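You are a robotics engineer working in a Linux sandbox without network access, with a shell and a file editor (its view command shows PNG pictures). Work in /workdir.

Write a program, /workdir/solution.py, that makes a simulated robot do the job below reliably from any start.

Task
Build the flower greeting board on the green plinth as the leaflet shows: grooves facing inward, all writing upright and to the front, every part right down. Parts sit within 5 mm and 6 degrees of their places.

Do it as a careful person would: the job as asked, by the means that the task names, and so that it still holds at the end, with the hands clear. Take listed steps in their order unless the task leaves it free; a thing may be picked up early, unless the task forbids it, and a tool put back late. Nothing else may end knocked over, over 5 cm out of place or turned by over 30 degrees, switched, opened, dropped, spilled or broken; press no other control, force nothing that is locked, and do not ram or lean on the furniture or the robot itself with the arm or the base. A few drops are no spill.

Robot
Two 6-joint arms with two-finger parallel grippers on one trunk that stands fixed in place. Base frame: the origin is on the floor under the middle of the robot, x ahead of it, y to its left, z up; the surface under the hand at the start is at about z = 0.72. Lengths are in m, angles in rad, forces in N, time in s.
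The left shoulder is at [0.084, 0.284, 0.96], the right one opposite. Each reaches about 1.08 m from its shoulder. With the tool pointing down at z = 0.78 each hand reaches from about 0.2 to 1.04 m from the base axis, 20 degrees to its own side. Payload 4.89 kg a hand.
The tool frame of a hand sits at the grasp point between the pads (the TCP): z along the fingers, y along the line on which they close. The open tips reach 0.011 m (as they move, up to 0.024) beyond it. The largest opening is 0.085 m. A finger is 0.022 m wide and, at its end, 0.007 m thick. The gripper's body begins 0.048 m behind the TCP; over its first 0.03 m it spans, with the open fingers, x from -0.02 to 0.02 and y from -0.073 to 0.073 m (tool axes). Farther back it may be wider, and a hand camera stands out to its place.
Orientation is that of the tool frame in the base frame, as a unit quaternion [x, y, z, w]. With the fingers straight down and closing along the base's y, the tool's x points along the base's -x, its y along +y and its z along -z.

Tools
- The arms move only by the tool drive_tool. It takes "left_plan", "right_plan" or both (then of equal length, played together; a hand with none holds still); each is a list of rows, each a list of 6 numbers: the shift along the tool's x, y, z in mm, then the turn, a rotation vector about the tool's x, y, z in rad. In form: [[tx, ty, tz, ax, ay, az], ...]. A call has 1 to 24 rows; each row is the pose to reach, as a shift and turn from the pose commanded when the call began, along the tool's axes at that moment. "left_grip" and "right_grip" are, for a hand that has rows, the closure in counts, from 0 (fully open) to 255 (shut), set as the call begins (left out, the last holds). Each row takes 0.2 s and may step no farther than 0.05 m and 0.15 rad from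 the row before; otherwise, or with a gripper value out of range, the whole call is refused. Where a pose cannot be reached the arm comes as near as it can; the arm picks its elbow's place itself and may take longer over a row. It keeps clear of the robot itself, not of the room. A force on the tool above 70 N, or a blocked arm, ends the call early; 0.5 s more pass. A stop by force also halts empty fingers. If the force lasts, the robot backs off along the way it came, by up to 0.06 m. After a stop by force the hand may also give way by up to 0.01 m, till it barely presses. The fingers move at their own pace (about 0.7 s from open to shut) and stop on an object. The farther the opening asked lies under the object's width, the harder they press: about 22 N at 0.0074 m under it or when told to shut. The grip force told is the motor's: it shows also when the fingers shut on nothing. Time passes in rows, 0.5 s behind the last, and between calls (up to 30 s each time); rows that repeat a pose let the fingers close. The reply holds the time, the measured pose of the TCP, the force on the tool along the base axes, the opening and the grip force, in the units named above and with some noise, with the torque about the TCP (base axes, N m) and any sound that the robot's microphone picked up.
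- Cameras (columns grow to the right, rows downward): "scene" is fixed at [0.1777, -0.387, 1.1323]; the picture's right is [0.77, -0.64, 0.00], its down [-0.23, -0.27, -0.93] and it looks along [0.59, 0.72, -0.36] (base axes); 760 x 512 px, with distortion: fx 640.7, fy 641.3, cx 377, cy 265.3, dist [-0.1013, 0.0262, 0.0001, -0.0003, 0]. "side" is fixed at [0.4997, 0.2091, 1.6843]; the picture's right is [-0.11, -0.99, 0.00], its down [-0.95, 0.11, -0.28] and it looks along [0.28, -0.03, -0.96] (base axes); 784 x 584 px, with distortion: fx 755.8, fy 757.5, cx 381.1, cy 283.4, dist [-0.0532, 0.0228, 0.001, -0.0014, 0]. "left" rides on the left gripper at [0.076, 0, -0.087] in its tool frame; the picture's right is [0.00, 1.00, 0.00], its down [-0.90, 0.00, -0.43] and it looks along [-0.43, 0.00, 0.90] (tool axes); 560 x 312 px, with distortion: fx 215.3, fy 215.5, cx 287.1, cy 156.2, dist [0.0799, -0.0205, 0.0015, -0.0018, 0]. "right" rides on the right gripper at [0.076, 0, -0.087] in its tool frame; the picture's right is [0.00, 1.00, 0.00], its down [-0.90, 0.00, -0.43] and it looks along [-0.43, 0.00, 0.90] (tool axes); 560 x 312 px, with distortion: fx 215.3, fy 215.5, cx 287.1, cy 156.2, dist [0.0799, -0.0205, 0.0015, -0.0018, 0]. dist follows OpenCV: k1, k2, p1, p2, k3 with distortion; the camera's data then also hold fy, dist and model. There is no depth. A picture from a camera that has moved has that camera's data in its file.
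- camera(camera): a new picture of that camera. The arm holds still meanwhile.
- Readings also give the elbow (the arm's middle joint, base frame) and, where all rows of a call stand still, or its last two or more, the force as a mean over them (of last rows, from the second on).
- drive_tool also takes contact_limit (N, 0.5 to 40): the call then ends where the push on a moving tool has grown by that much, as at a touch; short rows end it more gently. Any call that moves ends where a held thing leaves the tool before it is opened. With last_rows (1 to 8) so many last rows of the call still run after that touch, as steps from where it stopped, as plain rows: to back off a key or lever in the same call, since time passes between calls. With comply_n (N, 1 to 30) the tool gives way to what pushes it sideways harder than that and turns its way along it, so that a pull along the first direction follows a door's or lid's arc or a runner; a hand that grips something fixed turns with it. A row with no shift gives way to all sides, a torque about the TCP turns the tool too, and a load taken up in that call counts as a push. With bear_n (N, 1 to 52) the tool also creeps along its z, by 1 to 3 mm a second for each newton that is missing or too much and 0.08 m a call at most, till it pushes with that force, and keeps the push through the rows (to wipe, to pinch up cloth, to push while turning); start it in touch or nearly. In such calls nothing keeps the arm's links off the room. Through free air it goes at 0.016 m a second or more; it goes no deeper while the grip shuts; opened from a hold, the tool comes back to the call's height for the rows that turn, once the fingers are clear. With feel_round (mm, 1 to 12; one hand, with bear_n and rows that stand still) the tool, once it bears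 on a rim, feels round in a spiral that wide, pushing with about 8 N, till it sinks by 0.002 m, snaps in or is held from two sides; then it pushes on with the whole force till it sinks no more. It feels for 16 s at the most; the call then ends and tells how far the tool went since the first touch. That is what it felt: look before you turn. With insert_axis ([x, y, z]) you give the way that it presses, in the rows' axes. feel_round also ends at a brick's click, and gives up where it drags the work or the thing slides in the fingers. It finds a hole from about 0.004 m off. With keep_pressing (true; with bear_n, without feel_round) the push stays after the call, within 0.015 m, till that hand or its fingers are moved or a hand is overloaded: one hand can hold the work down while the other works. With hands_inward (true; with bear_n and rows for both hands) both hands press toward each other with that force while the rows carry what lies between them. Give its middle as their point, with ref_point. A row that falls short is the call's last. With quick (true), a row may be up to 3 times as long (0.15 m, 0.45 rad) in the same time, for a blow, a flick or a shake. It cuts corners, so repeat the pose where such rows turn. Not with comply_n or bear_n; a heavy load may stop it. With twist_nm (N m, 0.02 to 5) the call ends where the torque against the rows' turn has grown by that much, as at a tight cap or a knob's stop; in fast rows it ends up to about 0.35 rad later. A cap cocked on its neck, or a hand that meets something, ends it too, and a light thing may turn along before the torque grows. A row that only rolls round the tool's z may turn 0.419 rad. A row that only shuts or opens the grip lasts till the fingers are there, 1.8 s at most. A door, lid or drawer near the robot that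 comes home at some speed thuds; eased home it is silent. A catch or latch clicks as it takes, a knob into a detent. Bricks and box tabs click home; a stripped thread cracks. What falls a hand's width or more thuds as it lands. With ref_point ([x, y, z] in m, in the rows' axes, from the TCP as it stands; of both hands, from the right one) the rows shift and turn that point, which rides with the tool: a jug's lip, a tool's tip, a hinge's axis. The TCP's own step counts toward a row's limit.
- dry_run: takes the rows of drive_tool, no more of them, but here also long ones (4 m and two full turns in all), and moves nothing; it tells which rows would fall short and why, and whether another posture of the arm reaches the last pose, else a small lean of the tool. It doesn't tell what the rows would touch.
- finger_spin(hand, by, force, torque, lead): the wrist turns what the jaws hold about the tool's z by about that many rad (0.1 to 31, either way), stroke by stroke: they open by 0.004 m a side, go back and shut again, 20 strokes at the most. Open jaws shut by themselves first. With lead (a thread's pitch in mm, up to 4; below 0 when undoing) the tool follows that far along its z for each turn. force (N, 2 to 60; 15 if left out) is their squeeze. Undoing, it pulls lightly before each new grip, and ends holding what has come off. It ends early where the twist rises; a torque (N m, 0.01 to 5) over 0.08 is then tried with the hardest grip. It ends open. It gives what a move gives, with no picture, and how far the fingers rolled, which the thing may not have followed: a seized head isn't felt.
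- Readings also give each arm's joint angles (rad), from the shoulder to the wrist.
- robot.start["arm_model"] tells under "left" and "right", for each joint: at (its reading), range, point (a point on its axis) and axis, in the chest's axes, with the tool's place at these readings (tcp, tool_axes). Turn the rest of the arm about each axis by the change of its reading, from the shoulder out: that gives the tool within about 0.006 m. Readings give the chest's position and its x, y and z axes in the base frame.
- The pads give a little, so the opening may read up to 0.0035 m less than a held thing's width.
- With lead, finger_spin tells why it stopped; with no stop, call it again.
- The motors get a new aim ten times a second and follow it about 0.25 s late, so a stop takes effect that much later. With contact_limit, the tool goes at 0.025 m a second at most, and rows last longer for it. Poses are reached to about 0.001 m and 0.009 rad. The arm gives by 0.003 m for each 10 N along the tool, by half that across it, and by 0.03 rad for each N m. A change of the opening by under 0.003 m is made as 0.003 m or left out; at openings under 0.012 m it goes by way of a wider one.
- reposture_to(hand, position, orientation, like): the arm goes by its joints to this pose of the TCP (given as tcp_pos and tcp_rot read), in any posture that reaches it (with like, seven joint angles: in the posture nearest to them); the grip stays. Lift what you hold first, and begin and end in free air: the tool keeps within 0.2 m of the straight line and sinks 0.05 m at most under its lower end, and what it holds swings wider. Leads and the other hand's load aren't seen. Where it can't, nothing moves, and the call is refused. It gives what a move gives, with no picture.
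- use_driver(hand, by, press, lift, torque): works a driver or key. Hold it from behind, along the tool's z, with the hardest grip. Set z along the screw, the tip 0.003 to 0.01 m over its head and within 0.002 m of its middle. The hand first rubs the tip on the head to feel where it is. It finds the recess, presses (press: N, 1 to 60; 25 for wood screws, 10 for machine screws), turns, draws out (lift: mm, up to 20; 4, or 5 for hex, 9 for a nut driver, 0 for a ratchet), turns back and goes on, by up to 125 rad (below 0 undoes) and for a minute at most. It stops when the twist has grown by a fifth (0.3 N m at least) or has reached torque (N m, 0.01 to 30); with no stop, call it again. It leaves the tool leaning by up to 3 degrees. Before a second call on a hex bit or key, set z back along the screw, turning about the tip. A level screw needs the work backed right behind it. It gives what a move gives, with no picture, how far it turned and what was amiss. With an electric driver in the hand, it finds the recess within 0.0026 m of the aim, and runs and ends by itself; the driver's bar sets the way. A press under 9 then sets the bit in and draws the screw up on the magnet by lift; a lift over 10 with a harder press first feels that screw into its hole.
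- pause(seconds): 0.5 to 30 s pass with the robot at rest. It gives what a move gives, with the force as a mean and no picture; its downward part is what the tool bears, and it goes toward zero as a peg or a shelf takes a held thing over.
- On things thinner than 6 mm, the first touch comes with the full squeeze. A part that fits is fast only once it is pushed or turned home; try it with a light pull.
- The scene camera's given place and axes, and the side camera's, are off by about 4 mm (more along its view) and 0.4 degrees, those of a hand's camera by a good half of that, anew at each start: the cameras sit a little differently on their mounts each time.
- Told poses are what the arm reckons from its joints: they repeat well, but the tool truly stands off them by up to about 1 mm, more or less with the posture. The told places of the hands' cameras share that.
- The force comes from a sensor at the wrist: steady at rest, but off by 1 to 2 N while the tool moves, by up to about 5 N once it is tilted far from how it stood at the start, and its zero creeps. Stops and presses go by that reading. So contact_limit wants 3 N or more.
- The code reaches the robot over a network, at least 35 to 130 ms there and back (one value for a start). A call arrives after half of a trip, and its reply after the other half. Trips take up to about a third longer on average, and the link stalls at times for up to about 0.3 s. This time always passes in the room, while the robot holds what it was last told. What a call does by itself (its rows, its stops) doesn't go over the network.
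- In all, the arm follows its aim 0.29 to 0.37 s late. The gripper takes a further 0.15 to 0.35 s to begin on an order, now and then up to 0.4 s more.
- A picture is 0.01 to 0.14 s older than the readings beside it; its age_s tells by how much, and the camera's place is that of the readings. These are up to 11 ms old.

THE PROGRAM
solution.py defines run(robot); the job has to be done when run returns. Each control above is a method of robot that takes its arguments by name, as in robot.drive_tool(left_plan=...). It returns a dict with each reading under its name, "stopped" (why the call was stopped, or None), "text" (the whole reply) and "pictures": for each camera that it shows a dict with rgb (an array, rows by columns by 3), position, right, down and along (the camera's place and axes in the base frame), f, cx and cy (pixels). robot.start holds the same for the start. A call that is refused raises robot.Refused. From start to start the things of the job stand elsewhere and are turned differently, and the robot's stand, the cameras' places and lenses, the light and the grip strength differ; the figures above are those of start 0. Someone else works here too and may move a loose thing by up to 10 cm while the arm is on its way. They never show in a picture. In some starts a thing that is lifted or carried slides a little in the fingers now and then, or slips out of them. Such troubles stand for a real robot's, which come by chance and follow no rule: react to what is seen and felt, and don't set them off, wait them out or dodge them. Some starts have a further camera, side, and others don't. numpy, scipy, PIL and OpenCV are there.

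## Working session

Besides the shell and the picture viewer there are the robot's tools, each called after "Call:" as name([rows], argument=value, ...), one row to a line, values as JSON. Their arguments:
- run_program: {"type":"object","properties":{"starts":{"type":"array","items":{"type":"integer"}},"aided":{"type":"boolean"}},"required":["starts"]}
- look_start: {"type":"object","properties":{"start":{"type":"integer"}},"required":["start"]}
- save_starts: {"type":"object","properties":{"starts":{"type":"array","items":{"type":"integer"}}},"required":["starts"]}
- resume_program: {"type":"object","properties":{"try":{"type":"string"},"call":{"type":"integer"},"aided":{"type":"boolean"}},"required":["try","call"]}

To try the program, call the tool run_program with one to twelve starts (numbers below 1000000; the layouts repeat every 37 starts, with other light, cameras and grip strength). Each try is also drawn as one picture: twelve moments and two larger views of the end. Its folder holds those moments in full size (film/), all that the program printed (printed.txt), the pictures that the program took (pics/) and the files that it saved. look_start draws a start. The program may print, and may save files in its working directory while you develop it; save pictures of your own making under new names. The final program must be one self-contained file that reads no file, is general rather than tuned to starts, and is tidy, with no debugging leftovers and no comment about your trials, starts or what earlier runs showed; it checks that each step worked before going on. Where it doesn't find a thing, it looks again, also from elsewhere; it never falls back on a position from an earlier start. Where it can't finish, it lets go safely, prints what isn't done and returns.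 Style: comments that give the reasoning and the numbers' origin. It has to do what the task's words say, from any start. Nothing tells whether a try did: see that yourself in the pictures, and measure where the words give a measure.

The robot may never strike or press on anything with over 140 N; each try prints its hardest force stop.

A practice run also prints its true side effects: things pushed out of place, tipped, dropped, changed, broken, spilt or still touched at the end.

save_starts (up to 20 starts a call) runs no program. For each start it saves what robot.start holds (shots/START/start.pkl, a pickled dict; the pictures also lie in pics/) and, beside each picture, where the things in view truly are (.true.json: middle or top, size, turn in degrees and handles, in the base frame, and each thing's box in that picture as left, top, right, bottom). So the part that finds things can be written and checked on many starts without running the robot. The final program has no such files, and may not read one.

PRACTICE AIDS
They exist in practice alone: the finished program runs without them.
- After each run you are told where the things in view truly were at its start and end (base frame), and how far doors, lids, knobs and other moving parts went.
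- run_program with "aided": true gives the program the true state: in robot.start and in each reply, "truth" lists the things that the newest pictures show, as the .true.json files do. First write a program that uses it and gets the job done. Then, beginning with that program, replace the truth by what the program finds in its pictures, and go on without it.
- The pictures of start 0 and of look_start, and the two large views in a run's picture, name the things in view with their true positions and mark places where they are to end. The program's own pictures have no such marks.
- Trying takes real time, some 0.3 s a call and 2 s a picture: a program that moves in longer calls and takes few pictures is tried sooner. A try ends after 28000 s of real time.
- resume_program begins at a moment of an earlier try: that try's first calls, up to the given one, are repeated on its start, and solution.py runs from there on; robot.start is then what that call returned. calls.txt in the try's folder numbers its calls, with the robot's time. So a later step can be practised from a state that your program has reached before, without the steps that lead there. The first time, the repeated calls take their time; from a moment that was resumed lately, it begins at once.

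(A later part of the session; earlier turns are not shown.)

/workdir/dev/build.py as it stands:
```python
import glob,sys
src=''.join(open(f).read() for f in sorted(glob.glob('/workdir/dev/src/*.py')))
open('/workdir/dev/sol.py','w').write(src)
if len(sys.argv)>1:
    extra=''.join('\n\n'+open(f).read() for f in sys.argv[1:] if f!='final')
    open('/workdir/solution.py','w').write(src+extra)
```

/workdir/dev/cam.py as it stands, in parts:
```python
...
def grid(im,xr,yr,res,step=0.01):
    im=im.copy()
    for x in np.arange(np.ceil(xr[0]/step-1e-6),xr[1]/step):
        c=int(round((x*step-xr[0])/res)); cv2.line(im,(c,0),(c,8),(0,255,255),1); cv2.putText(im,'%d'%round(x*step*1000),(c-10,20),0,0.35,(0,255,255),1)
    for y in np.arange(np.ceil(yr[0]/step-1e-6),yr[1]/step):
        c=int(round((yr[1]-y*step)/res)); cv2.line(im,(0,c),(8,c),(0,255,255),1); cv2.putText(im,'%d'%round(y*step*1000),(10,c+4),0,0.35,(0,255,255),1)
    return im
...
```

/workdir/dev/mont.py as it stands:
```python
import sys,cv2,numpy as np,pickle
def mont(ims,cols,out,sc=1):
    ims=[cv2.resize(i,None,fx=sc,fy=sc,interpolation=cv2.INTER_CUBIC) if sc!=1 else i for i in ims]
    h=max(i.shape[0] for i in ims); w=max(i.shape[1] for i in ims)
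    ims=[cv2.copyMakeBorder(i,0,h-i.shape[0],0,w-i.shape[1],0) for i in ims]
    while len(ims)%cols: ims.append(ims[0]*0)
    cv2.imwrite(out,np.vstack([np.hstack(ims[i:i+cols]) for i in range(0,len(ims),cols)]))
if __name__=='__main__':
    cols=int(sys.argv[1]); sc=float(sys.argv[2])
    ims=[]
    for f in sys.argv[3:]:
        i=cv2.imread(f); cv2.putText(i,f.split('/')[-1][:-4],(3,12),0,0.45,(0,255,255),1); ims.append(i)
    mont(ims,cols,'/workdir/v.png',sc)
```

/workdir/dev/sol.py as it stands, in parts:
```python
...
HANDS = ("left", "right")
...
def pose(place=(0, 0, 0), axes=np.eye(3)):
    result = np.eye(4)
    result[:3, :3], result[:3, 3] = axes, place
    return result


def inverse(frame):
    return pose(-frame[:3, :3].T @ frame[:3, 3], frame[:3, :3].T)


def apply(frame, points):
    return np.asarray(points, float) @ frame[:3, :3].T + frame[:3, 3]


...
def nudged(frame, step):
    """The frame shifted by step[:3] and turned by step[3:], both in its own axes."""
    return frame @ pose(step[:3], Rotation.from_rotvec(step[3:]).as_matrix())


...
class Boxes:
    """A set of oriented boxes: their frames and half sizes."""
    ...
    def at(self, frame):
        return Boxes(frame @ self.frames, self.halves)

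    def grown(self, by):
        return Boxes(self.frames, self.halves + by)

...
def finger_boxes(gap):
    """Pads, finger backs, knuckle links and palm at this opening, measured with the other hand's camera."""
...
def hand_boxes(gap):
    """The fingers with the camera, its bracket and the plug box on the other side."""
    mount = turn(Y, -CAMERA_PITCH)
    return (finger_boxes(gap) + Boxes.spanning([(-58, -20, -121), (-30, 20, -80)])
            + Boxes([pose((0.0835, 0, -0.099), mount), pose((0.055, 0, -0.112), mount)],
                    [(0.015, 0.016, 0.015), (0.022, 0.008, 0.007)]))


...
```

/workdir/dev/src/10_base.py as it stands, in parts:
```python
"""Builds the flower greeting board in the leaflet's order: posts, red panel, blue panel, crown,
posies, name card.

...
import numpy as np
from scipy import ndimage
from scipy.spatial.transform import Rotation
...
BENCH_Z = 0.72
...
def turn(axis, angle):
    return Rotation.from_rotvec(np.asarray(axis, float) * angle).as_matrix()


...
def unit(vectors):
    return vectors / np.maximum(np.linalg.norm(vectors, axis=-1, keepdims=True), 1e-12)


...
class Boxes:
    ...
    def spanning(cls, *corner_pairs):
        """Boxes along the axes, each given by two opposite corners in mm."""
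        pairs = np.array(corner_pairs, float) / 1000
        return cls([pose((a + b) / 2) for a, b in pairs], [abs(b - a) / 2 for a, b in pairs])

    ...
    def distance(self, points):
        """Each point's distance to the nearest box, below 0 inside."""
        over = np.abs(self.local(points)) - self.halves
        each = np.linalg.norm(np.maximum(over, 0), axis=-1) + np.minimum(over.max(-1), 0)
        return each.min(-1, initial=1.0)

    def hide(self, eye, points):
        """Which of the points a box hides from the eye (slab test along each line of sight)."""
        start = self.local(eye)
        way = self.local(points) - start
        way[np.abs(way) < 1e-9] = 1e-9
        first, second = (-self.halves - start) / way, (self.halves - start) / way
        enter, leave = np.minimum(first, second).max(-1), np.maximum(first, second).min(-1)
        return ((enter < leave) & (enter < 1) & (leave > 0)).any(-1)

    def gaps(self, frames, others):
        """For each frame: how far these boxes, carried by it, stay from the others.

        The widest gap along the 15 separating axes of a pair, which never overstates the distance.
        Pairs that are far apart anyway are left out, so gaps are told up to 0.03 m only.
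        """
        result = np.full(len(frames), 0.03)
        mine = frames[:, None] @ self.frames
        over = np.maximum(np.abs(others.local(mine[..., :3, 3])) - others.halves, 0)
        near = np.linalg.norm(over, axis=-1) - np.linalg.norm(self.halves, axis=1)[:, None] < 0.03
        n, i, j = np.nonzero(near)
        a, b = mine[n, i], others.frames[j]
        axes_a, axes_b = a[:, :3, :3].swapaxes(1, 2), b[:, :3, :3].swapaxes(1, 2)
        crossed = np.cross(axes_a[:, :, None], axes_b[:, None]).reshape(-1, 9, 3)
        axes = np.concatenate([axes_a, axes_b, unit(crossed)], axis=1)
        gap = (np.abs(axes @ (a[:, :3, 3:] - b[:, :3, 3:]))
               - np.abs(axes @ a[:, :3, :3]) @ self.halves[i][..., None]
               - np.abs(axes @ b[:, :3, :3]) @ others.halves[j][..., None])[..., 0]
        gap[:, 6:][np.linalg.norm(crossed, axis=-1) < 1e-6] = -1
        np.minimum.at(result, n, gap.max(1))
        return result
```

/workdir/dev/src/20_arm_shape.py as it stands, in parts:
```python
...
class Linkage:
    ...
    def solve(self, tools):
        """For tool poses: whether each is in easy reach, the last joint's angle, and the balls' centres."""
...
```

View /workdir/v.png

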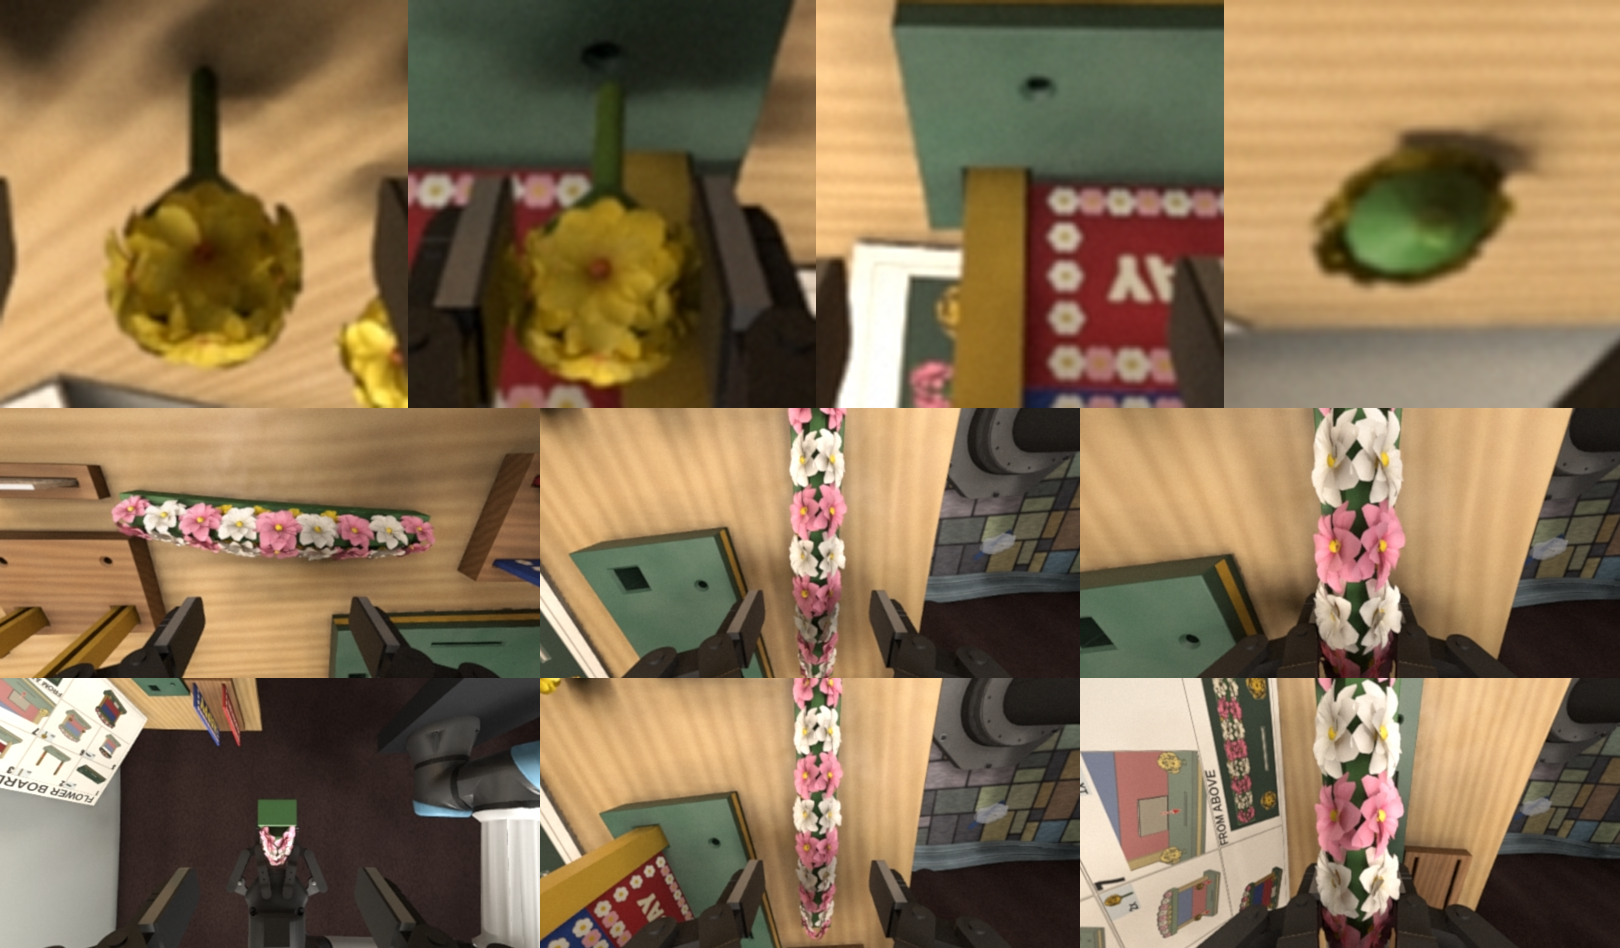

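```bash
cd /workdir && cat > dev/src/30_view.py <<'EOF'


# ---------------------------------------------------------------------------------------- pictures

WOOD_TINT = np.array([1.25, 1.0, 0.68])  # the bench top's colour in neutral light


def ramp(value, zero, one):
    return np.clip((value - zero) / (one - zero), 0, 1)


def colour_classes(rgb):
    """How surely each pixel has each colour, 0 to 1, for a picture scaled to the bench's tint.

    The logarithms of red/green and green/blue hardly change with shading. Wood lies near the line
    yellowness = 1.8 * redness, from the lit top to its darkest sides; gold lies well above it.
    """
    red, green, blue = np.moveaxis(cv2.GaussianBlur(rgb, (0, 0), 0.6) + 0.04, -1, 0)
    redness, yellowness = np.log(red / green), np.log(green / blue)
    lit = ramp(np.maximum(red, np.maximum(green, blue)), 0.08, 0.16)
    golden = ramp(yellowness - 1.8 * redness, 0.2, 0.4)
    greenish = ramp(redness, 0.04, -0.08)
    neutral = ramp(abs(redness - 0.05), 0.16, 0.1) * ramp(abs(yellowness - 0.1), 0.19, 0.13)
    classes = {
        "teal": greenish * ramp(yellowness, 0, 0.1) * ramp(yellowness, 0.6, 0.45) * ramp(green, 1.3, 1),
        "leaf": greenish * ramp(yellowness, 0.2, 0.35) * ramp(green, 1.2, 0.9),
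        "gold": golden * ramp(yellowness, 0.22, 0.35) * np.maximum(1 - greenish, ramp(green, 0.8, 1.1)),
        "red": ramp(redness, 0.4, 0.6) * ramp(yellowness, 0.4, 0.25),
        "blue": ramp(yellowness, -0.05, -0.2) * ramp(redness, 0.25, 0.1),
        "pink": ramp(redness, 0.15, 0.28) * ramp(yellowness, 0.22, 0.12) * ramp(red, 0.35, 0.55),
        "white": neutral * ramp(green, 0.3, 0.5),
        "grey": neutral * ramp(green, 0.9, 0.7),
        "wood": ramp(redness, 0.1, 0.15) * ramp(redness, 0.55, 0.45) * ramp(yellowness, 0.2, 0.27) * (1 - golden),
    }
    classes["petal"] = np.minimum(classes["pink"] + 0.6 * classes["white"] + 0.5 * classes["leaf"], 1)
    return np.stack([classes[name] * lit for name in COLOURS], -1)


COLOURS = ("teal", "leaf", "gold", "red", "blue", "white", "grey", "wood", "petal")


class Camera:
    """What is learnt about one camera: its colour cast, and how it truly sits on its mount."""

    def __init__(self, name):
        self.name, self.gain, self.wood_pixels = name, np.full(3, 1 / 150), 0
        self.error = np.zeros(6)
        # The robot's data: 4 mm and 0.4 degrees, more along the view; a hand's a good half of that.
        spread = np.array([0.004, 0.004, 0.008, 0.007, 0.007, 0.007]) * (0.6 if name in HANDS else 1)
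        self.information = np.diag(spread ** -2)

    def balanced(self, rgb):
        """The picture scaled so that the bench has WOOD_TINT, judged from the best sight of it so far."""
        red, green, blue = np.moveaxis(rgb + 1, -1, 0)
        wood = (abs(red / green - 1.25) < 0.13) & (abs(blue / green - 0.74) < 0.12) & (green > 70)
        if wood.sum() > max(self.wood_pixels, 2000):
            self.wood_pixels, self.gain = wood.sum(), WOOD_TINT / np.median(rgb[wood], axis=0)
        return (rgb * self.gain).astype(np.float32)


class View:
    """One picture, with its colours sorted and the pixels marked that the robot itself covers."""

    def __init__(self, camera, picture, robot_boxes):
        self.camera, self.error = camera, np.zeros(6)
        axes = np.array([picture["right"], picture["down"], picture["along"]], float).T
        self.told = pose(picture["position"], Rotation.from_matrix(axes).as_matrix())
        self.focal = np.array([picture["f"], picture.get("fy", picture["f"])])
        self.centre = np.array([picture["cx"], picture["cy"]])
        self.lens = picture.get("dist", np.zeros(5))
        self.rgb = camera.balanced(picture["rgb"].astype(np.float32))
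        self.size = np.array(self.rgb.shape[1::-1])
        self.colours = colour_classes(self.rgb)
        self.clear = ~self.covered_by(robot_boxes)

    @property
    def frame(self):
        return nudged(self.told, self.camera.error + self.error)

    def project(self, points):
        """Pixel (column, row) of each point, and whether that lies in the picture."""
        local = apply(inverse(self.frame), points)
        flat = local[..., :2] / np.maximum(local[..., 2:], 0.005)
        # Far outside the picture the lens polynomial folds back, so it is held at the corners' radius.
        square = np.minimum((flat ** 2).sum(-1, keepdims=True), ((0.55 * self.size / self.focal) ** 2).sum())
        k1, k2, p1, p2, k3 = self.lens
        slant = np.array([p2, p1])
        swell = 1 + square * (k1 + square * (k2 + square * k3)) + 2 * np.clip(flat, -2, 2) @ slant[:, None]
        pixels = (flat * swell + square * slant) * self.focal + self.centre
        return pixels, (local[..., 2] > 0.02) & np.all((pixels >= 0) & (pixels <= self.size - 1), -1)

    def look_up(self, image, points, *channel):
        """The image's value where each point shows, and whether the point shows at all."""
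        pixels, shown = self.project(points)
        column, row = np.moveaxis(np.clip(np.rint(pixels), 0, self.size - 1).astype(int), -1, 0)
        return image[(row, column) + channel], shown & self.clear[row, column]

    def covered_by(self, boxes):
        """The pixels that the boxes cover. Points along their edges follow the lens's bending."""
        mask = np.zeros(self.size[::-1], np.uint8)
        lattice = np.array(list(itertools.product(np.linspace(-1, 1, 5), repeat=3)))
        for frame, half in zip(boxes.frames, boxes.halves):
            points = apply(frame, lattice * half)
            points = points[apply(inverse(self.frame), points)[:, 2] > 0.012]
            if len(points) > 2:
                pixels = np.clip(self.project(points)[0], -3000, 3000)
                cv2.fillConvexPoly(mask, cv2.convexHull(np.rint(pixels).astype(np.int32)), 1)
        return mask > 0
EOF
cat > dev/data.py <<'EOF'
import sys,pickle,glob,json; sys.path.insert(0,'/workdir/dev')
import numpy as np, cv2
import sol as S
from mont import mont
from scipy.spatial.transform import Rotation as Rot
def toolof(read,h): return S.pose(read[h+'_tcp_pos'],Rot.from_quat(read[h+'_tcp_rot']).as_matrix())
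def mkview(cams,name,pic,read):
    b=S.Boxes()
    for h in S.HANDS:
        g=read[h+'_finger_gap']
        b+=(S.finger_boxes(g) if h==name else S.hand_boxes(g)).grown(0.002).at(toolof(read,h))
    if name not in cams: cams[name]=S.Camera(name)
    return S.View(cams[name],pic,b)
def load(run):
    L=pickle.load(open(f'/workdir/runs/{run}/log.pkl','rb')); cams={}
    for l in L:
        n,p=list(l['pictures'].items())[0]; l['view']=mkview(cams,n,p,l['read'])
    return L,cams
def start(s,cams=None,side=False):
    st=pickle.load(open(f'/workdir/shots/{s}/start.pkl','rb')); cams={} if cams is None else cams
    return st,[mkview(cams,n,p,st) for n,p in st['pictures'].items() if side or n!='side']
PAL=np.array([(120,140,0),(0,200,60),(0,215,255),(0,0,255),(255,60,0),(255,255,255),(110,110,110),(30,60,90),(255,0,255)],float)
def bgr(v): return np.clip(v.rgb[...,::-1]*150,0,255).astype(np.uint8)
def classim(v):
    c=v.colours.copy(); c[...,8]*=0.9; im=(PAL[c.argmax(-1)]*c.max(-1)[...,None]).astype(np.uint8); im[~v.clear]//=3; im[~v.clear,0]+=40; return im
EOF
python dev/build.py && python - <<'EOF'
import sys; sys.path.insert(0,'dev')
from data import *
ims=[]
for r,i in (('006_start4',5),('006_start14',4),('006_start23',3),('006_start29',6),('006_start9',5),('005_start0',24)):
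    L,c=load(r); v=L[i]['view']; ims+=[bgr(v),classim(v)]
mont(ims,4,'v.png',0.8)
EOF
```

```text
(no output)
```

View /workdir/v.png

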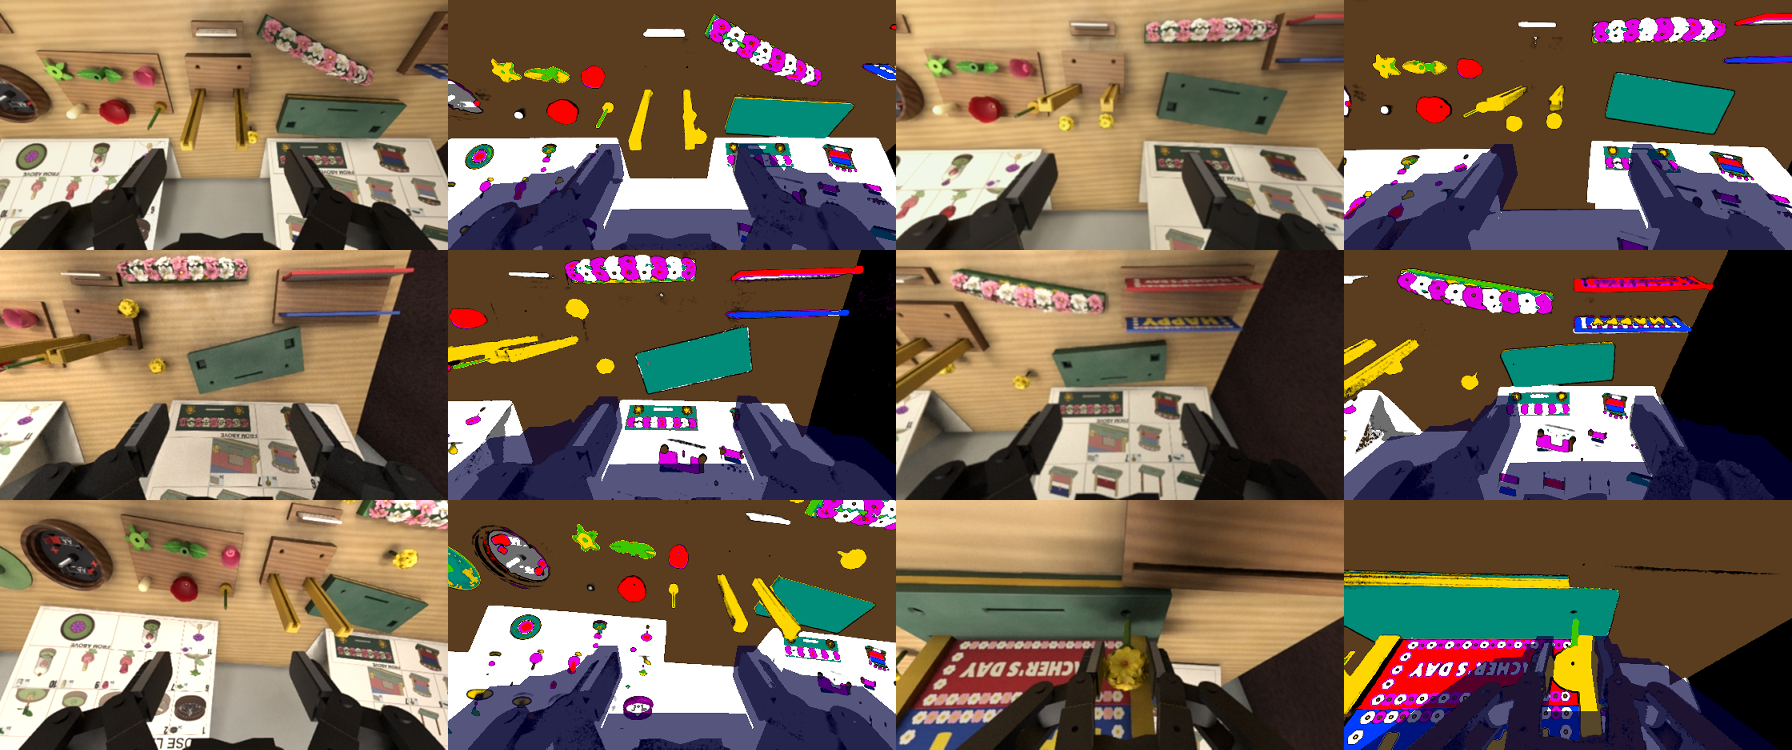

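```bash
cd /workdir && sed -i 's/^from scipy import ndimage/from scipy import ndimage\nfrom scipy.spatial import ConvexHull/' dev/src/10_base.py && sed -i 's/np.maximum(1 - greenish, ramp(green, 0.8, 1.1)),/np.maximum(1 - greenish, glare),/; s/^    neutral = ramp/    glare = ramp(green, 0.8, 1.1) * ramp(redness, -0.15, -0.08)  # overexposed yellow loses its red\n    neutral = ramp/' dev/src/30_view.py && cat > dev/src/40_shapes.py <<'EOF'


# ------------------------------------------------------------------------------- the parts' shapes

def block(low, high):
    return list(itertools.product(*zip(low, high)))


def lathe(*profile):
    """Corners of a round solid with these (radius, height) rings."""
    angles = np.arange(14) * 2 * np.pi / 14
    return [(radius * np.cos(a), radius * np.sin(a), height) for radius, height in profile for a in angles]


class Solid:
    """A convex piece of a part, from its corners in mm. `rough` is how far its outline may stray."""

    def __init__(self, corners, colour, back=None, rough=0.0):
        self.hull, self.rough = ConvexHull(np.array(corners, float) / 1000), rough
        self.normals, self.offsets = self.hull.equations[:, :3], self.hull.equations[:, 3]
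        self.colours = np.where(self.normals[:, 1] > 0.99, COLOURS.index(back or colour), COLOURS.index(colour))

    def hides(self, eye, points):
        """Which points lie behind it or in it, by more than the 0.2 mm that spares its own edges."""
        out_eye, out = (p @ self.normals.T + self.offsets + 0.0002 for p in (eye, points))
        share = out_eye / np.where(out_eye == out, 1e-12, out_eye - out)
        enter = np.where(out < out_eye, share, 0).max(1)
        return enter < np.minimum(np.where(out > out_eye, share, 1).min(1), 1)

    def patches(self, count, random):
        """Points spread over the faces, as rows: place, normal, area, colour."""
        corners = self.hull.points[self.hull.simplices]
        areas = np.linalg.norm(np.cross(corners[:, 1] - corners[:, 0], corners[:, 2] - corners[:, 0]), axis=1) / 2
        faces = np.searchsorted(np.cumsum(areas) / areas.sum(), (np.arange(count) + 0.5) / count)
        places = np.einsum("nk,nki->ni", random.dirichlet((1, 1, 1), count), corners[faces])
        return np.c_[places, self.normals[faces], np.full(count, areas.sum() / count), self.colours[faces]]

    def edges(self):
        """Points along the edges, as rows: see edge_rows()."""
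        rows = []
        for face, neighbours in enumerate(self.hull.neighbors):
            for other in neighbours[neighbours > face]:
                if self.normals[face] @ self.normals[other] < 0.9999:
                    ends = self.hull.points[np.intersect1d(*self.hull.simplices[[face, other]])]
                    rows.append(edge_rows(*ends, self.normals[[face, other]], self.colours[[face, other]], self.rough))
        return np.concatenate(rows)


def edge_rows(start, end, normals, colours, rough=0.0):
    """Points some 4 mm apart on an edge: place, the piece of edge each stands for, both faces' normals
    and colours, and the roughness."""
    count = max(1, round(np.linalg.norm(end - start) / 0.004))
    places = start + ((np.arange(count) + 0.5) / count)[:, None] * (end - start)
    return np.c_[places, np.tile(np.r_[(end - start) / count, np.ravel(normals), colours, rough], (count, 1))]


class Shape:
    """A kind of part. Its origin is the middle of its foot, z is up and its front faces -y.

    rests:    its orientations at rest, but for the turn about the vertical
    likeness: the turns about its middle that leave its outline as it is
    rims:     outlines of the openings in its top face
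    """

    def __init__(self, name, solids, boxes, rests, likeness=(), rims=()):
        self.name, self.solids, self.boxes, self.rests = name, solids, boxes, np.array(rests)
        self.colour = solids[0].colours.min()
        self.corners = np.concatenate([s.hull.points[s.hull.vertices] for s in solids])
        low, high = self.corners.min(0), self.corners.max(0)
        self.middle, self.length = (low + high) / 2, (high - low).max()
        self.likeness = [pose(self.middle - axes @ self.middle, axes) for axes in (np.eye(3), *likeness)]
        random, area = np.random.default_rng(0), sum(s.hull.area for s in solids)
        patches = np.concatenate([s.patches(round(140 * s.hull.area / area), random) for s in solids])
        buried = [(patches[:, :3] + 0.001 * patches[:, 3:6]) @ s.normals.T + s.offsets < 0 for s in solids]
        self.patches = patches[~np.any([b.all(1) for b in buried], axis=0)]
        rims = [np.array(rim, float) / 1000 for rim in rims]
        self.edges = np.concatenate([s.edges() for s in solids] + [
            edge_rows(a, b, (Z, Z), (self.colour, self.colour))
            for rim in rims for a, b in zip(rim, np.roll(rim, 1, 0))])


def oblong(x, y, z, half_x, half_y):
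    return [(x + i * half_x, y + j * half_y, z) for i, j in ((-1, -1), (1, -1), (1, 1), (-1, 1))]


def flat_part(name, length, thickness, height, colour, back=None):
    span = (-length / 2, -thickness / 2, 0), (length / 2, thickness / 2, height)
    return Shape(name, [Solid(block(*span), colour, back)], Boxes.spanning(span),
                 [UPRIGHT, turn(X, QUARTER), turn(X, -QUARTER)], [turn(axis, np.pi) for axis in (Z, Y, X)])


# Sizes in mm, measured in the hand cameras' pictures.
UPRIGHT, QUARTER = np.eye(3), np.pi / 2
PLINTH_TOP = 28
SOCKET_X, SOCKET_Y, SOCKET_DEPTH = 100, 20, 22
HOLE_X, HOLE_Y, HOLE_DEPTH = 88, -29, 20
SLOT_Y, SLOT_DEPTH = -30, 10
POST_LENGTH, PANEL_HEIGHT = 173, 66

PLINTH = Shape("plinth", [Solid(block((-125, -50, 0), (125, 50, PLINTH_TOP)), "teal")],
               Boxes.spanning([(-125, -50, 0), (125, 50, PLINTH_TOP)]), [UPRIGHT], [turn(Z, np.pi)])
POST = Shape("post", [Solid(block((-9, -9, 3), (9, 9, POST_LENGTH - 3))
                            + block((-7.5, -7.5, 0), (7.5, 7.5, POST_LENGTH)), "gold")],
             Boxes.spanning([(-9, -9, 0), (9, 9, POST_LENGTH)]), [UPRIGHT, turn(X, QUARTER)],
             [turn(Z, quarters * QUARTER) for quarters in (1, 2, 3)])
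RED_PANEL = flat_part("red panel", 192, 5, PANEL_HEIGHT, "red", "grey")
BLUE_PANEL = flat_part("blue panel", 192, 5, PANEL_HEIGHT, "blue", "grey")
CARD = flat_part("name card", 64, 3, 40, "white")
ARCH = [(x, side * half, z) for x in np.linspace(-116, 116, 9) for side in (-1, 1)
        for half, z in ((14, 22), (15, 52 - 22 * (x / 116) ** 2), (6, 60 - 22 * (x / 116) ** 2))]
CROWN = Shape("crown", [Solid(ARCH, "petal", rough=0.002), Solid(block((-118, -16, 0), (118, 16, 22)), "leaf")],
              Boxes.spanning([(-118, -16, 0), (118, 16, 40)], [(-85, -16, 40), (85, 16, 62)]),
              [UPRIGHT, turn(X, QUARTER)])
POSY = Shape("posy", [Solid(lathe((13, 32), (17, 37), (16.5, 45), (12, 52), (5, 55)), "gold", rough=0.001),
                      Solid(lathe((3, 25), (13, 32)), "leaf", rough=0.001),
                      Solid(lathe((1.8, 0), (3, 2.5), (3, 25)), "leaf")],
             Boxes.spanning([(-3, -3, 0), (3, 3, 28)], [(-16, -16, 28), (16, 16, 55)]),
             [turn(X, tilt) for tilt in (0, 1.3, 1.6, 1.9, np.pi)])


class Thing:
    """A part and where it is believed to be."""

    def __init__(self, shape, frame):
        self.shape, self.frame = shape, frame
        self.match = self.seen = 0.0  # set by fit(): the share of its outline found, and its length

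    @property
    def middle(self):
        return apply(self.frame, self.shape.middle)

    @property
    def boxes(self):
        return self.shape.boxes.at(self.frame)
EOF
cat > dev/src/50_fit.py <<'EOF'


# ---------------------------------------------------------------------------- finding and measuring

class Outline:
    """The edge points of a thing that one view shows, each with the picture's edges found across it."""

    STEP = 0.5  # pixels between samples

    def __init__(self, thing, view, blockers, reach):
        self.thing, self.view = thing, view
        rows, eye = thing.shape.edges, view.frame[:3, 3]
        own_eye = apply(inverse(thing.frame), eye)
        sight = unit(own_eye - rows[:, :3])
        facing = np.stack([np.sum(sight * rows[:, 6:9], 1), np.sum(sight * rows[:, 9:12], 1)], 1)
        bend = np.sum(rows[:, 6:9] * rows[:, 9:12], 1)
        outer = (facing > 0).sum(1) == 1
        crease = (facing.min(1) > 0.15) & ((bend < 0.3) | (bend > 0.9999)) & (rows[:, 14] == 0)
        keep = (outer | crease) & view.look_up(view.clear, apply(thing.frame, rows[:, :3]))[1]
        for solid in thing.shape.solids:
            keep[keep] = ~solid.hides(own_eye, rows[keep, :3])
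        keep[keep] = ~blockers.hide(eye, apply(thing.frame, rows[keep, :3]))
        rows, facing, self.outer = rows[keep], facing[keep], outer[keep]
        self.points, self.lengths = rows[:, :3], np.linalg.norm(rows[:, 3:6], axis=1)

        def shown(points):
            return view.project(apply(thing.frame, points))[0]

        self.pixels = shown(self.points)
        along = shown(self.points + rows[:, 3:6]) - self.pixels
        across = unit(along[:, ::-1] * (1, -1))
        outward = shown(self.points + 0.001 * (rows[:, 6:9] + rows[:, 9:12])) - self.pixels
        self.across = across * np.where(np.sum(across * outward, 1) < 0, -1, 1)[:, None]
        self.rough = rows[:, 14] * view.focal[0] / np.linalg.norm(own_eye - self.points, axis=1)
        # Points closer together than 3 pixels repeat each other; a crease is less sure than an outline.
        self.worth = np.minimum(np.linalg.norm(along, axis=1) / 3, 1) * np.where(self.outer, 1, 0.5)
        self.offsets, self.strengths = self.find_edges(rows[:, 12:14].astype(int), reach)

    def find_edges(self, colours, reach):
        """Along each line across the outline: where the colour changes fastest, and how well that fits
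        an edge with the thing's colour on its inner side only."""
        steps = np.arange(-reach - 2, reach + 2.01, self.STEP)
        column, row = np.moveaxis(self.pixels[:, None] + steps[:, None] * self.across[:, None], -1, 0)

        def along_lines(image, channel):
            return ndimage.map_coordinates(image, [row, column, channel + 0 * row], order=1, mode="nearest")

        rgb = np.stack([along_lines(self.view.rgb, channel) for channel in range(3)], -1)
        own = np.maximum(*(along_lines(self.view.colours, colours[:, face:face + 1]) for face in (0, 1)))
        change = np.linalg.norm(rgb[:, 4:-2] - rgb[:, 2:-4], axis=-1)
        before, here, after = change[:, :-2], change[:, 1:-1], change[:, 2:]
        peak = (here > before) & (here >= after)
        offsets = steps[4:-4] + self.STEP * peak * (after - before) / (2 * (2 * here - before - after) + 1e-9)
        inner, outer = np.maximum(own[:, :-8], own[:, 2:-6]), own[:, 8:]
        fitting = np.where(self.outer[:, None], inner * (1 - 0.7 * outer), np.maximum(inner, outer))
        contrast = here / (rgb[:, 4:-4].mean(-1) + 0.15)
        return offsets, peak * fitting * ramp(contrast, 0.05, 0.3)

    def misses(self, window):
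        """How many pixels each point lies short of the edges near it, and how surely there is one."""
        moved = np.sum((self.view.project(apply(self.thing.frame, self.points))[0] - self.pixels) * self.across, 1)
        gaps = self.offsets - moved[:, None]
        weights = self.strengths * np.exp(-0.5 * (gaps / np.hypot(window, self.rough)[:, None]) ** 2)
        total = weights.sum(1) + 1e-9
        return (weights * gaps).sum(1) / total, np.minimum(total, 1)

    def leverage(self, frame):
        """Pixels across the outline for each part of a step of the thing, told in this frame's axes."""
        world, eye = apply(self.thing.frame, self.points), self.view.frame
        seen = apply(inverse(eye), world)
        pull = self.across * self.view.focal / seen[:, 2:]
        pull = np.c_[pull, -np.sum(pull * seen[:, :2], 1) / seen[:, 2]] @ eye[:3, :3].T @ frame[:3, :3]
        return np.c_[pull, np.cross(apply(inverse(frame), world), pull)]


# Each picture's pose has its own error: the told poses are up to 1 mm off, with the arm's posture.
POSTURE_SPREAD = np.array([0.0005] * 3 + [0.0015] * 3)


def fit(beliefs, views, blockers, reach=6, calibrate=False):
    """Moves things till their edges lie on the pictures' edges (Gauss-Newton, with a narrowing window).

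    A belief is (thing, pivot, spread): the thing may be off by about that step of the pivot frame. The
    cameras' errors are solved along, so that things seen together are placed rightly to each other;
    with `calibrate` they are kept. Sets each thing's match, seen and doubt.
    """
    things, cameras = [b[0] for b in beliefs], list(dict.fromkeys(v.camera for v in views))
    members = things + cameras + views
    slot = {member: slice(6 * i, 6 * i + 6) for i, member in enumerate(members)}
    prior = block_diag(*[np.diag(np.asarray(b[2], float) ** -2) for b in beliefs],
                       *[c.information for c in cameras], *[np.diag(POSTURE_SPREAD ** -2)] * len(views))
    state, errors = np.zeros(len(prior)), [c.error for c in cameras]
    pivots = {thing: (pivot, inverse(pivot) @ thing.frame) for thing, pivot, _ in beliefs}
    for windows in (np.geomspace(reach / 2, 1.2, 6), (1.5, 1.1, 0.9, 0.8, 0.8)):
        outlines = [Outline(thing, view, sum((t.boxes for t in things if t is not thing), blockers),
                            round(2 * windows[0] + 1)) for thing in things for view in views]
        for window in windows:
            normal, right = prior.copy(), -prior @ state
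            for line in outlines:
                miss, sure = line.misses(window)
                weight = sure * line.worth * (line.outer | (window < 1.3)) / (window ** 2 + 4 * line.rough ** 2)
                by_eye = -line.leverage(line.view.frame)
                rates = np.c_[line.leverage(line.thing.frame @ inverse(pivots[line.thing][1])), by_eye, by_eye]
                at = np.r_[slot[line.thing], slot[line.view.camera], slot[line.view]]
                normal[np.ix_(at, at)] += rates.T @ (weight[:, None] * rates)
                right[at] += rates.T @ (weight * miss)
            state += np.linalg.solve(normal, right)
            for thing, (pivot, rest) in pivots.items():
                thing.frame = nudged(pivot, state[slot[thing]]) @ rest
            for camera, error in zip(cameras, errors):
                camera.error = error + state[slot[camera]]
            for view in views:
                view.error = state[slot[view]]
    covariance = np.linalg.inv(normal)
    for thing in things:
        own = [line for line in outlines if line.thing is thing]
        shares = [line.worth * line.outer for line in own]
        thing.seen = sum(share.sum() for share in shares)
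        thing.match = sum(s @ ramp(line.misses(0.9)[1], 0.05, 0.3) for s, line in zip(shares, own)) / (thing.seen + 5)
        thing.doubt = np.sqrt(np.diag(covariance)[slot[thing]])
    for camera, error in zip(cameras, errors):
        if calibrate:
            camera.information = np.linalg.inv(covariance[slot[camera], slot[camera]])
        else:
            camera.error = error
    for view in views:
        view.error = np.zeros(6)


class Search:
    """Looks for a shape by colour: the pose is best whose faces cover most pixels of their colours."""

    def __init__(self, shape, views, known, room):
        self.shape, self.views, self.random = shape, views, np.random.default_rng(1)
        self.room = room
        self.maps = [self.unexplained(view, known) for view in views]

    def unexplained(self, view, known):
        """Each colour's evidence from -1 to 1; none against where a known thing may stand in front, and
        none for where a known thing has that colour itself."""
        used = np.unique(self.shape.patches[:, 7]).astype(int)
        evidence = np.zeros_like(view.colours)
        for colour in used:
            # Closing fills in the lettering; 4 mm of it span this many pixels at the usual distance.
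            evidence[..., colour] = 2 * cv2.morphologyEx(view.colours[..., colour], cv2.MORPH_CLOSE, np.ones((5, 5))) - 1
        for boxes, colours in known:
            covered = view.covered_by(boxes.grown(0.002))
            for colour in used:
                evidence[covered, colour] = np.maximum(evidence[covered, colour], 0) * (colour not in colours)
        return evidence

    def score(self, frames, strictness):
        patches = self.shape.patches
        points = patches[:, :3] @ frames[:, :3, :3].swapaxes(1, 2) + frames[:, None, :3, 3]
        normals = patches[:, 3:6] @ frames[:, :3, :3].swapaxes(1, 2)
        total = np.zeros(len(frames))
        for view, evidence in zip(self.views, self.maps):
            value, shown = view.look_up(evidence, points, patches[:, 7].astype(int))
            facing = np.einsum("npi,ni->np", normals, unit(view.frame[:3, 3] - frames[:, :3, 3]))
            total += (np.maximum(value, strictness * value * (value < 0) - 9 * (value >= 0)) * shown * np.maximum(facing, 0)) @ patches[:, 6]
        return total
EOF
```

```text
(no output)
```

```bash
cd /workdir && python - <<'EOF'
import re
p='dev/src/10_base.py'; s=open(p).read()
a=s.index('    def hide(self'); b=s.index('    def gaps(self')
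s=s[:a]+'''    def entry(self, eye, ways):
        """How far each unit way leads from the eye till it meets a box (slab test); 9 m if it meets none."""
        ranges = np.full(len(ways), 9.0)
        for frame, half in zip(self.frames, self.halves):
            offset = frame[:3, 3] - eye
            along = ways @ offset
            near = np.flatnonzero(offset @ offset - np.maximum(along, 0) ** 2 < half @ half)
            start, way = -offset @ frame[:3, :3], ways[near] @ frame[:3, :3] + 1e-12
            first, second = (-half - start) / way, (half - start) / way
            enter, leave = np.minimum(first, second).max(1), np.maximum(first, second).min(1)
            ranges[near] = np.where((enter < leave) & (leave > 0), np.minimum(ranges[near], enter), ranges[near])
        return ranges

    def hide(self, eye, points):
        return self.entry(eye, unit(points - eye)) < np.linalg.norm(points - eye, axis=1)

'''+s[b:]
s=s.replace('from scipy.spatial import ConvexHull','from scipy.linalg import block_diag\nfrom scipy.spatial import ConvexHull')
open(p,'w').write(s)
p='dev/src/30_view.py'; s=open(p).read()
a=s.index('    def covered_by(')
s=s[:a]+'''    def ranges(self, boxes):
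        """For each pixel: how far off the boxes are there, worked out at every second pixel."""
        frame = self.frame
        ranges = boxes.entry(frame[:3, 3], self.rays.reshape(-1, 3) @ frame[:3, :3].T)
        return cv2.resize(ranges.reshape(self.rays.shape[:2]), tuple(self.size), interpolation=cv2.INTER_NEAREST)
'''
s=s.replace('''        self.clear = ~self.covered_by(robot_boxes)
''','''        grid = np.stack(np.meshgrid(*[np.arange(0.5, n, 2) for n in self.size]), -1)
        flat = cv2.undistortPoints(((grid - self.centre) / self.focal).reshape(-1, 1, 2), np.eye(3), self.lens)
        self.rays = unit(np.dstack([flat.reshape(grid.shape), np.ones(grid.shape[:2])]))
        self.clear = self.ranges(robot_boxes) > 8
''').replace('self.lens = picture.get("dist", np.zeros(5))','self.lens = np.array(picture.get("dist", np.zeros(5)), float)')
a=s.index('    def look_up('); b=s.index('    def ranges(')
s=s[:a]+'''    def locate(self, points):
        """The row and column where each point shows, and whether it shows clear of the robot."""
        pixels, shown = self.project(points)
        column, row = np.moveaxis(np.clip(np.rint(pixels), 0, self.size - 1).astype(int), -1, 0)
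        return row, column, shown & self.clear[row, column]

'''+s[b:]
open(p,'w').write(s)
p='dev/src/50_fit.py'; s=open(p).read()
s=s.replace('view.look_up(view.clear, apply(thing.frame, rows[:, :3]))[1]','view.locate(apply(thing.frame, rows[:, :3]))[2]')
a=s.index('class Search:')
s=s[:a]+'''class Search:
    """Looks for a shape by colour: that pose is best whose faces cover most of their own colours."""

    def __init__(self, shape, views, known, blockers):
        self.shape, self.views, self.random = shape, views, np.random.default_rng(1)
        self.colours, self.channel = np.unique(shape.patches[:, 7].astype(int), return_inverse=True)
        self.ranges = [view.ranges(blockers) for view in views]
        self.evidence = [self.unexplained(view, known) for view in views]

    def unexplained(self, view, known):
        """Evidence for each of the shape's colours, -1 to 1; 0 where something known has that colour."""
        layers = []
        for colour in self.colours:
            layer = view.colours[..., colour]
            if COLOURS[colour] in ("red", "blue"):  # fill in the lettering
                layer = cv2.morphologyEx(layer, cv2.MORPH_CLOSE, np.ones((7, 7)))
            alike = sum((boxes for boxes, colours in known if COLOURS[colour] in colours), Boxes())
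            layers.append(np.minimum(2 * layer - 1, view.ranges(alike.grown(0.002)) > 8))
        return np.stack(layers, -1)

    def readings(self, points):
        """For each view: the evidence (..., colour) at the points, 0 for those that it cannot see."""
        for view, evidence, ranges in zip(self.views, self.evidence, self.ranges):
            row, column, shown = view.locate(points)
            shown &= np.linalg.norm(points - view.frame[:3, 3], axis=-1) < ranges[row, column] + 0.003
            yield view, evidence[row, column] * shown[..., None]

    def score(self, frames, strictness):
        patches, axes = self.shape.patches, frames[:, :3, :3].swapaxes(1, 2)
        normals, total = patches[:, 3:6] @ axes, 0
        for view, values in self.readings(patches[:, :3] @ axes + frames[:, None, :3, 3]):
            values = values[:, np.arange(len(patches)), self.channel]
            facing = np.einsum("npi,ni->np", normals, unit(view.frame[:3, 3] - frames[:, :3, 3]))
            total += (np.where(values < 0, strictness * values, values) * np.maximum(facing, 0)) @ patches[:, 6]
        return total

    def clouds(self, points):
        """Clusters of those points that the views agree to have one of the colours, the fullest first."""
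        agreement = sum(np.minimum(values, 1.5 * values).max(-1) for _, values in self.readings(points))
        points, weights = points[agreement > 1.2], agreement[agreement > 1.2] ** 2
        while len(points) > 2:
            centres = points[np.argsort(-weights)[:300]]
            near = np.linalg.norm(centres[:, None] - points, axis=-1) < 0.55 * self.shape.length
            members = near[np.argmax(near @ weights)]
            yield points[members], weights[members] / weights[members].sum()
            points, weights = points[~members], weights[~members]

    def guesses(self, points, weights, count=900):
        """Poses at rest that put some point of the shape on some point of the cloud."""
        frames = np.tile(np.eye(4), (count, 1, 1))
        spin = Rotation.from_rotvec(np.outer(self.random.uniform(-np.pi, np.pi, count), Z)).as_matrix()
        frames[:, :3, :3] = spin @ self.random.choice(self.shape.rests, count)
        own = self.random.choice(self.shape.patches[:, :3], count)
        frames[:, :3, 3] = self.random.choice(points, count, p=weights) - np.einsum("nij,nj->ni", frames[:, :3, :3], own)
        return frames

    def climb(self, frames, reach, leaning):
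        """The best pose after rounds of keeping the best few and trying ever smaller changes of them."""
        for step, strictness in zip(np.geomspace(reach, 0.001, 8), np.linspace(0.3, 1.5, 8)):
            lowest = (self.shape.corners @ frames[:, 2, :3].T).min(0) + frames[:, 2, 3]
            frames[:, 2, 3] += np.maximum(BENCH_Z - lowest, 0)
            best = frames[np.argsort(-self.score(frames, strictness))[:12]]
            frames = np.repeat(best, 12, axis=0)
            changes = self.random.normal(0, step, (len(frames), 6)) * (self.random.random((len(frames), 6)) < 0.6)
            changes[::12] = 0
            swing = Rotation.from_rotvec(changes[:, 3:] * (leaning, leaning, 1) * 2 / self.shape.length).as_matrix()
            arm = frames[:, :3, :3] @ self.shape.middle
            frames[:, :3, 3] += changes[:, :3] + arm - np.einsum("nij,nj->ni", swing, arm)
            frames[:, :3, :3] = swing @ frames[:, :3, :3]
        return best[0]


def resting(thing, leaning=False):
    """The belief about a thing that stands or lies somewhere: level, unless it may be leaning."""
    tilt = 0.3 if leaning else 0.1 if thing.shape is POSY else 0.02
    height = 0.0005 if thing.shape is PLINTH else 0.01
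    if thing.shape is PLINTH:
        thing.frame[2, 3], tilt = BENCH_Z, 0.001
    return thing, pose(thing.middle), (0.01, 0.01, height, tilt, tilt, 0.1)
'''
open(p,'w').write(s)
EOF
cat >> dev/data.py <<'EOF'
SH={'plinth':S.PLINTH,'red lett':S.RED_PANEL,'blue lett':S.BLUE_PANEL,'post':S.POST,'crown':S.CROWN,'posy':S.POSY,'card':S.CARD}
def trueframe(t,shape):
    R=S.turn(S.Z,np.radians(t['yaw'])); return S.pose(np.array(t['centre'])-R@shape.middle,R)
def truths(lists):
    out=[]
    for tr in lists:
        for t in tr:
            for k,sh in SH.items():
                if k in t['name'] and not any(o[0] is sh and np.linalg.norm(np.array(o[1]['centre'])-t['centre'])<0.003 for o in out): out.append((sh,t))
    return out
def draw(v,things,im=None,sc=1,col=None):
    im=cv2.resize(bgr(v),None,fx=sc,fy=sc,interpolation=cv2.INTER_CUBIC) if im is None else im
    for t in things:
        o=S.Outline(t,v,sum((u.boxes for u in things if u is not t),S.Boxes()),3); m,s=o.misses(0.9)
        for p,q in zip(o.pixels,s): cv2.circle(im,tuple(int(x) for x in ((p+.5)*sc-.5)*16),12,col or((0,255,0) if q>0.15 else (0,0,255)),-1,16,4)
    return im
def err(thing,t):
    d=(thing.middle-t['centre'])*1000; R=thing.frame[:3,:3]; yaw=(np.degrees(np.arctan2(R[1,0],R[0,0]))-t['yaw']+45)%90-45
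    return np.round(np.r_[d,yaw,np.degrees(np.arccos(min(1,R[2,2])))],1)
EOF
cat > dev/t_search.py <<'EOF'
from data import *
import time
np.set_printoptions(suppress=True,linewidth=150)
for s in map(int,sys.argv[1:]):
    L,cams=load(f'006_start{s}'); L=[l for l in L if l['tag'] in('high','bench')]
    views=[l['view'] for l in L if l['tag']=='bench']
    T=truths([l['truth'] for l in L]); red=[t for sh,t in T if sh is S.RED_PANEL][0]
    B=S.pose([*red['centre'][:2],0.72],S.turn(S.Z,np.radians(red['yaw']+90)))
    rng=np.random.default_rng(0); pts=S.apply(B,np.c_[rng.uniform(-.068,.475,250000),rng.uniform(-.8,.145,250000),0.002+0.18*rng.random(250000)**2.5])
    found=[]
    for sh in (S.PLINTH,S.POST,S.POST,S.RED_PANEL,S.BLUE_PANEL,S.CROWN,S.POSY,S.POSY,S.CARD):
        t0=time.time(); bl=sum((t.boxes for t in found),S.Boxes())
        known=[(t.boxes,[S.COLOURS[int(c)] for c in set(t.shape.patches[:,7])]+(['white','gold','leaf'] if t.shape is S.CROWN else [])) for t in found]
        se=S.Search(sh,views,known,bl); c=[]
        for k,cl in zip(range(4),se.clouds(pts)):
            th=S.Thing(sh,se.climb(se.guesses(*cl),0.1*sh.length,False)); f0=th.frame.copy(); S.fit([S.resting(th)],views,bl); c.append(th)
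            tt=min([t for q,t in T if q is sh],key=lambda t:np.linalg.norm(th.middle-t['centre'])); th.e=err(th,tt); th.e0=err(S.Thing(sh,f0),tt)
        best=max(c,key=lambda t:t.match); found.append(best)
        print(s,sh.name,c.index(best),best.e0[:3],best.e,'%.2f %d'%(best.match,best.seen),'| others',['%.2f/%d'%(t.match,t.seen) for t in c if t is not best],'%.1fs'%(time.time()-t0))
    mont([draw(v,found,sc=1.5) for v in views[1:]],2,'/workdir/v.png')
EOF
python dev/build.py && cd dev && python t_search.py 4
```

```text
4 plinth 3 [9.7 1.7 0. ] [ 0.6 -6.3  0.8 -0.2  0. ] 0.72 634 | others ['0.72/634', '0.63/658', '0.72/637'] 1.4s
4 post 2 [-3.7 -2.3  8.1] [-1.  -3.  11.4 10.   0.5] 0.71 272 | others ['0.65/273', '0.53/220', '0.00/36'] 1.1s
4 post 2 [ 1.7 -8.5 -1.1] [-1.1 -2.9  7.3 11.9  0.9] 0.66 189 | others ['0.65/189', '0.63/194', '0.00/40'] 1.0s
4 red panel 1 [2.5 6.9 4.8] [-2.1  2.4 -3.1  0.1  0.2] 0.81 388 | others ['0.08/206', '0.11/117', '0.20/133'] 1.2s
4 blue panel 1 [2.  3.3 9.4] [ 0.4 -3.2 -0.8 -0.1  0.7] 0.81 399 | others ['0.07/92', '0.22/122', '0.09/112'] 1.2s
4 crown 0 [ -2.5 -10.9   0.3] [-2.1 -4.  -2.9 -0.6  1.4] 0.72 950 | others ['0.11/227', '0.24/123', '0.22/107'] 1.3s
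4 posy 1 [-3.   0.3 -0.5] [-1.2 -3.2 -2.8 39.   2. ] 0.67 124 | others ['0.65/134', '0.23/101', '0.66/125'] 1.3s
4 posy 3 [  4.6 -14.3   6.9] [  5.8 -16.3   6.3 -40.5  77.1] 0.71 120 | others ['0.65/134', '0.27/95', '0.70/121'] 1.3s
4 name card 1 [280.2 509.4 -16.7] [281.4 510.6 -19.8   0.2  89.4] 0.42 157 | others ['0.37/143', '0.36/143', '0.40/138'] 2.5s
```

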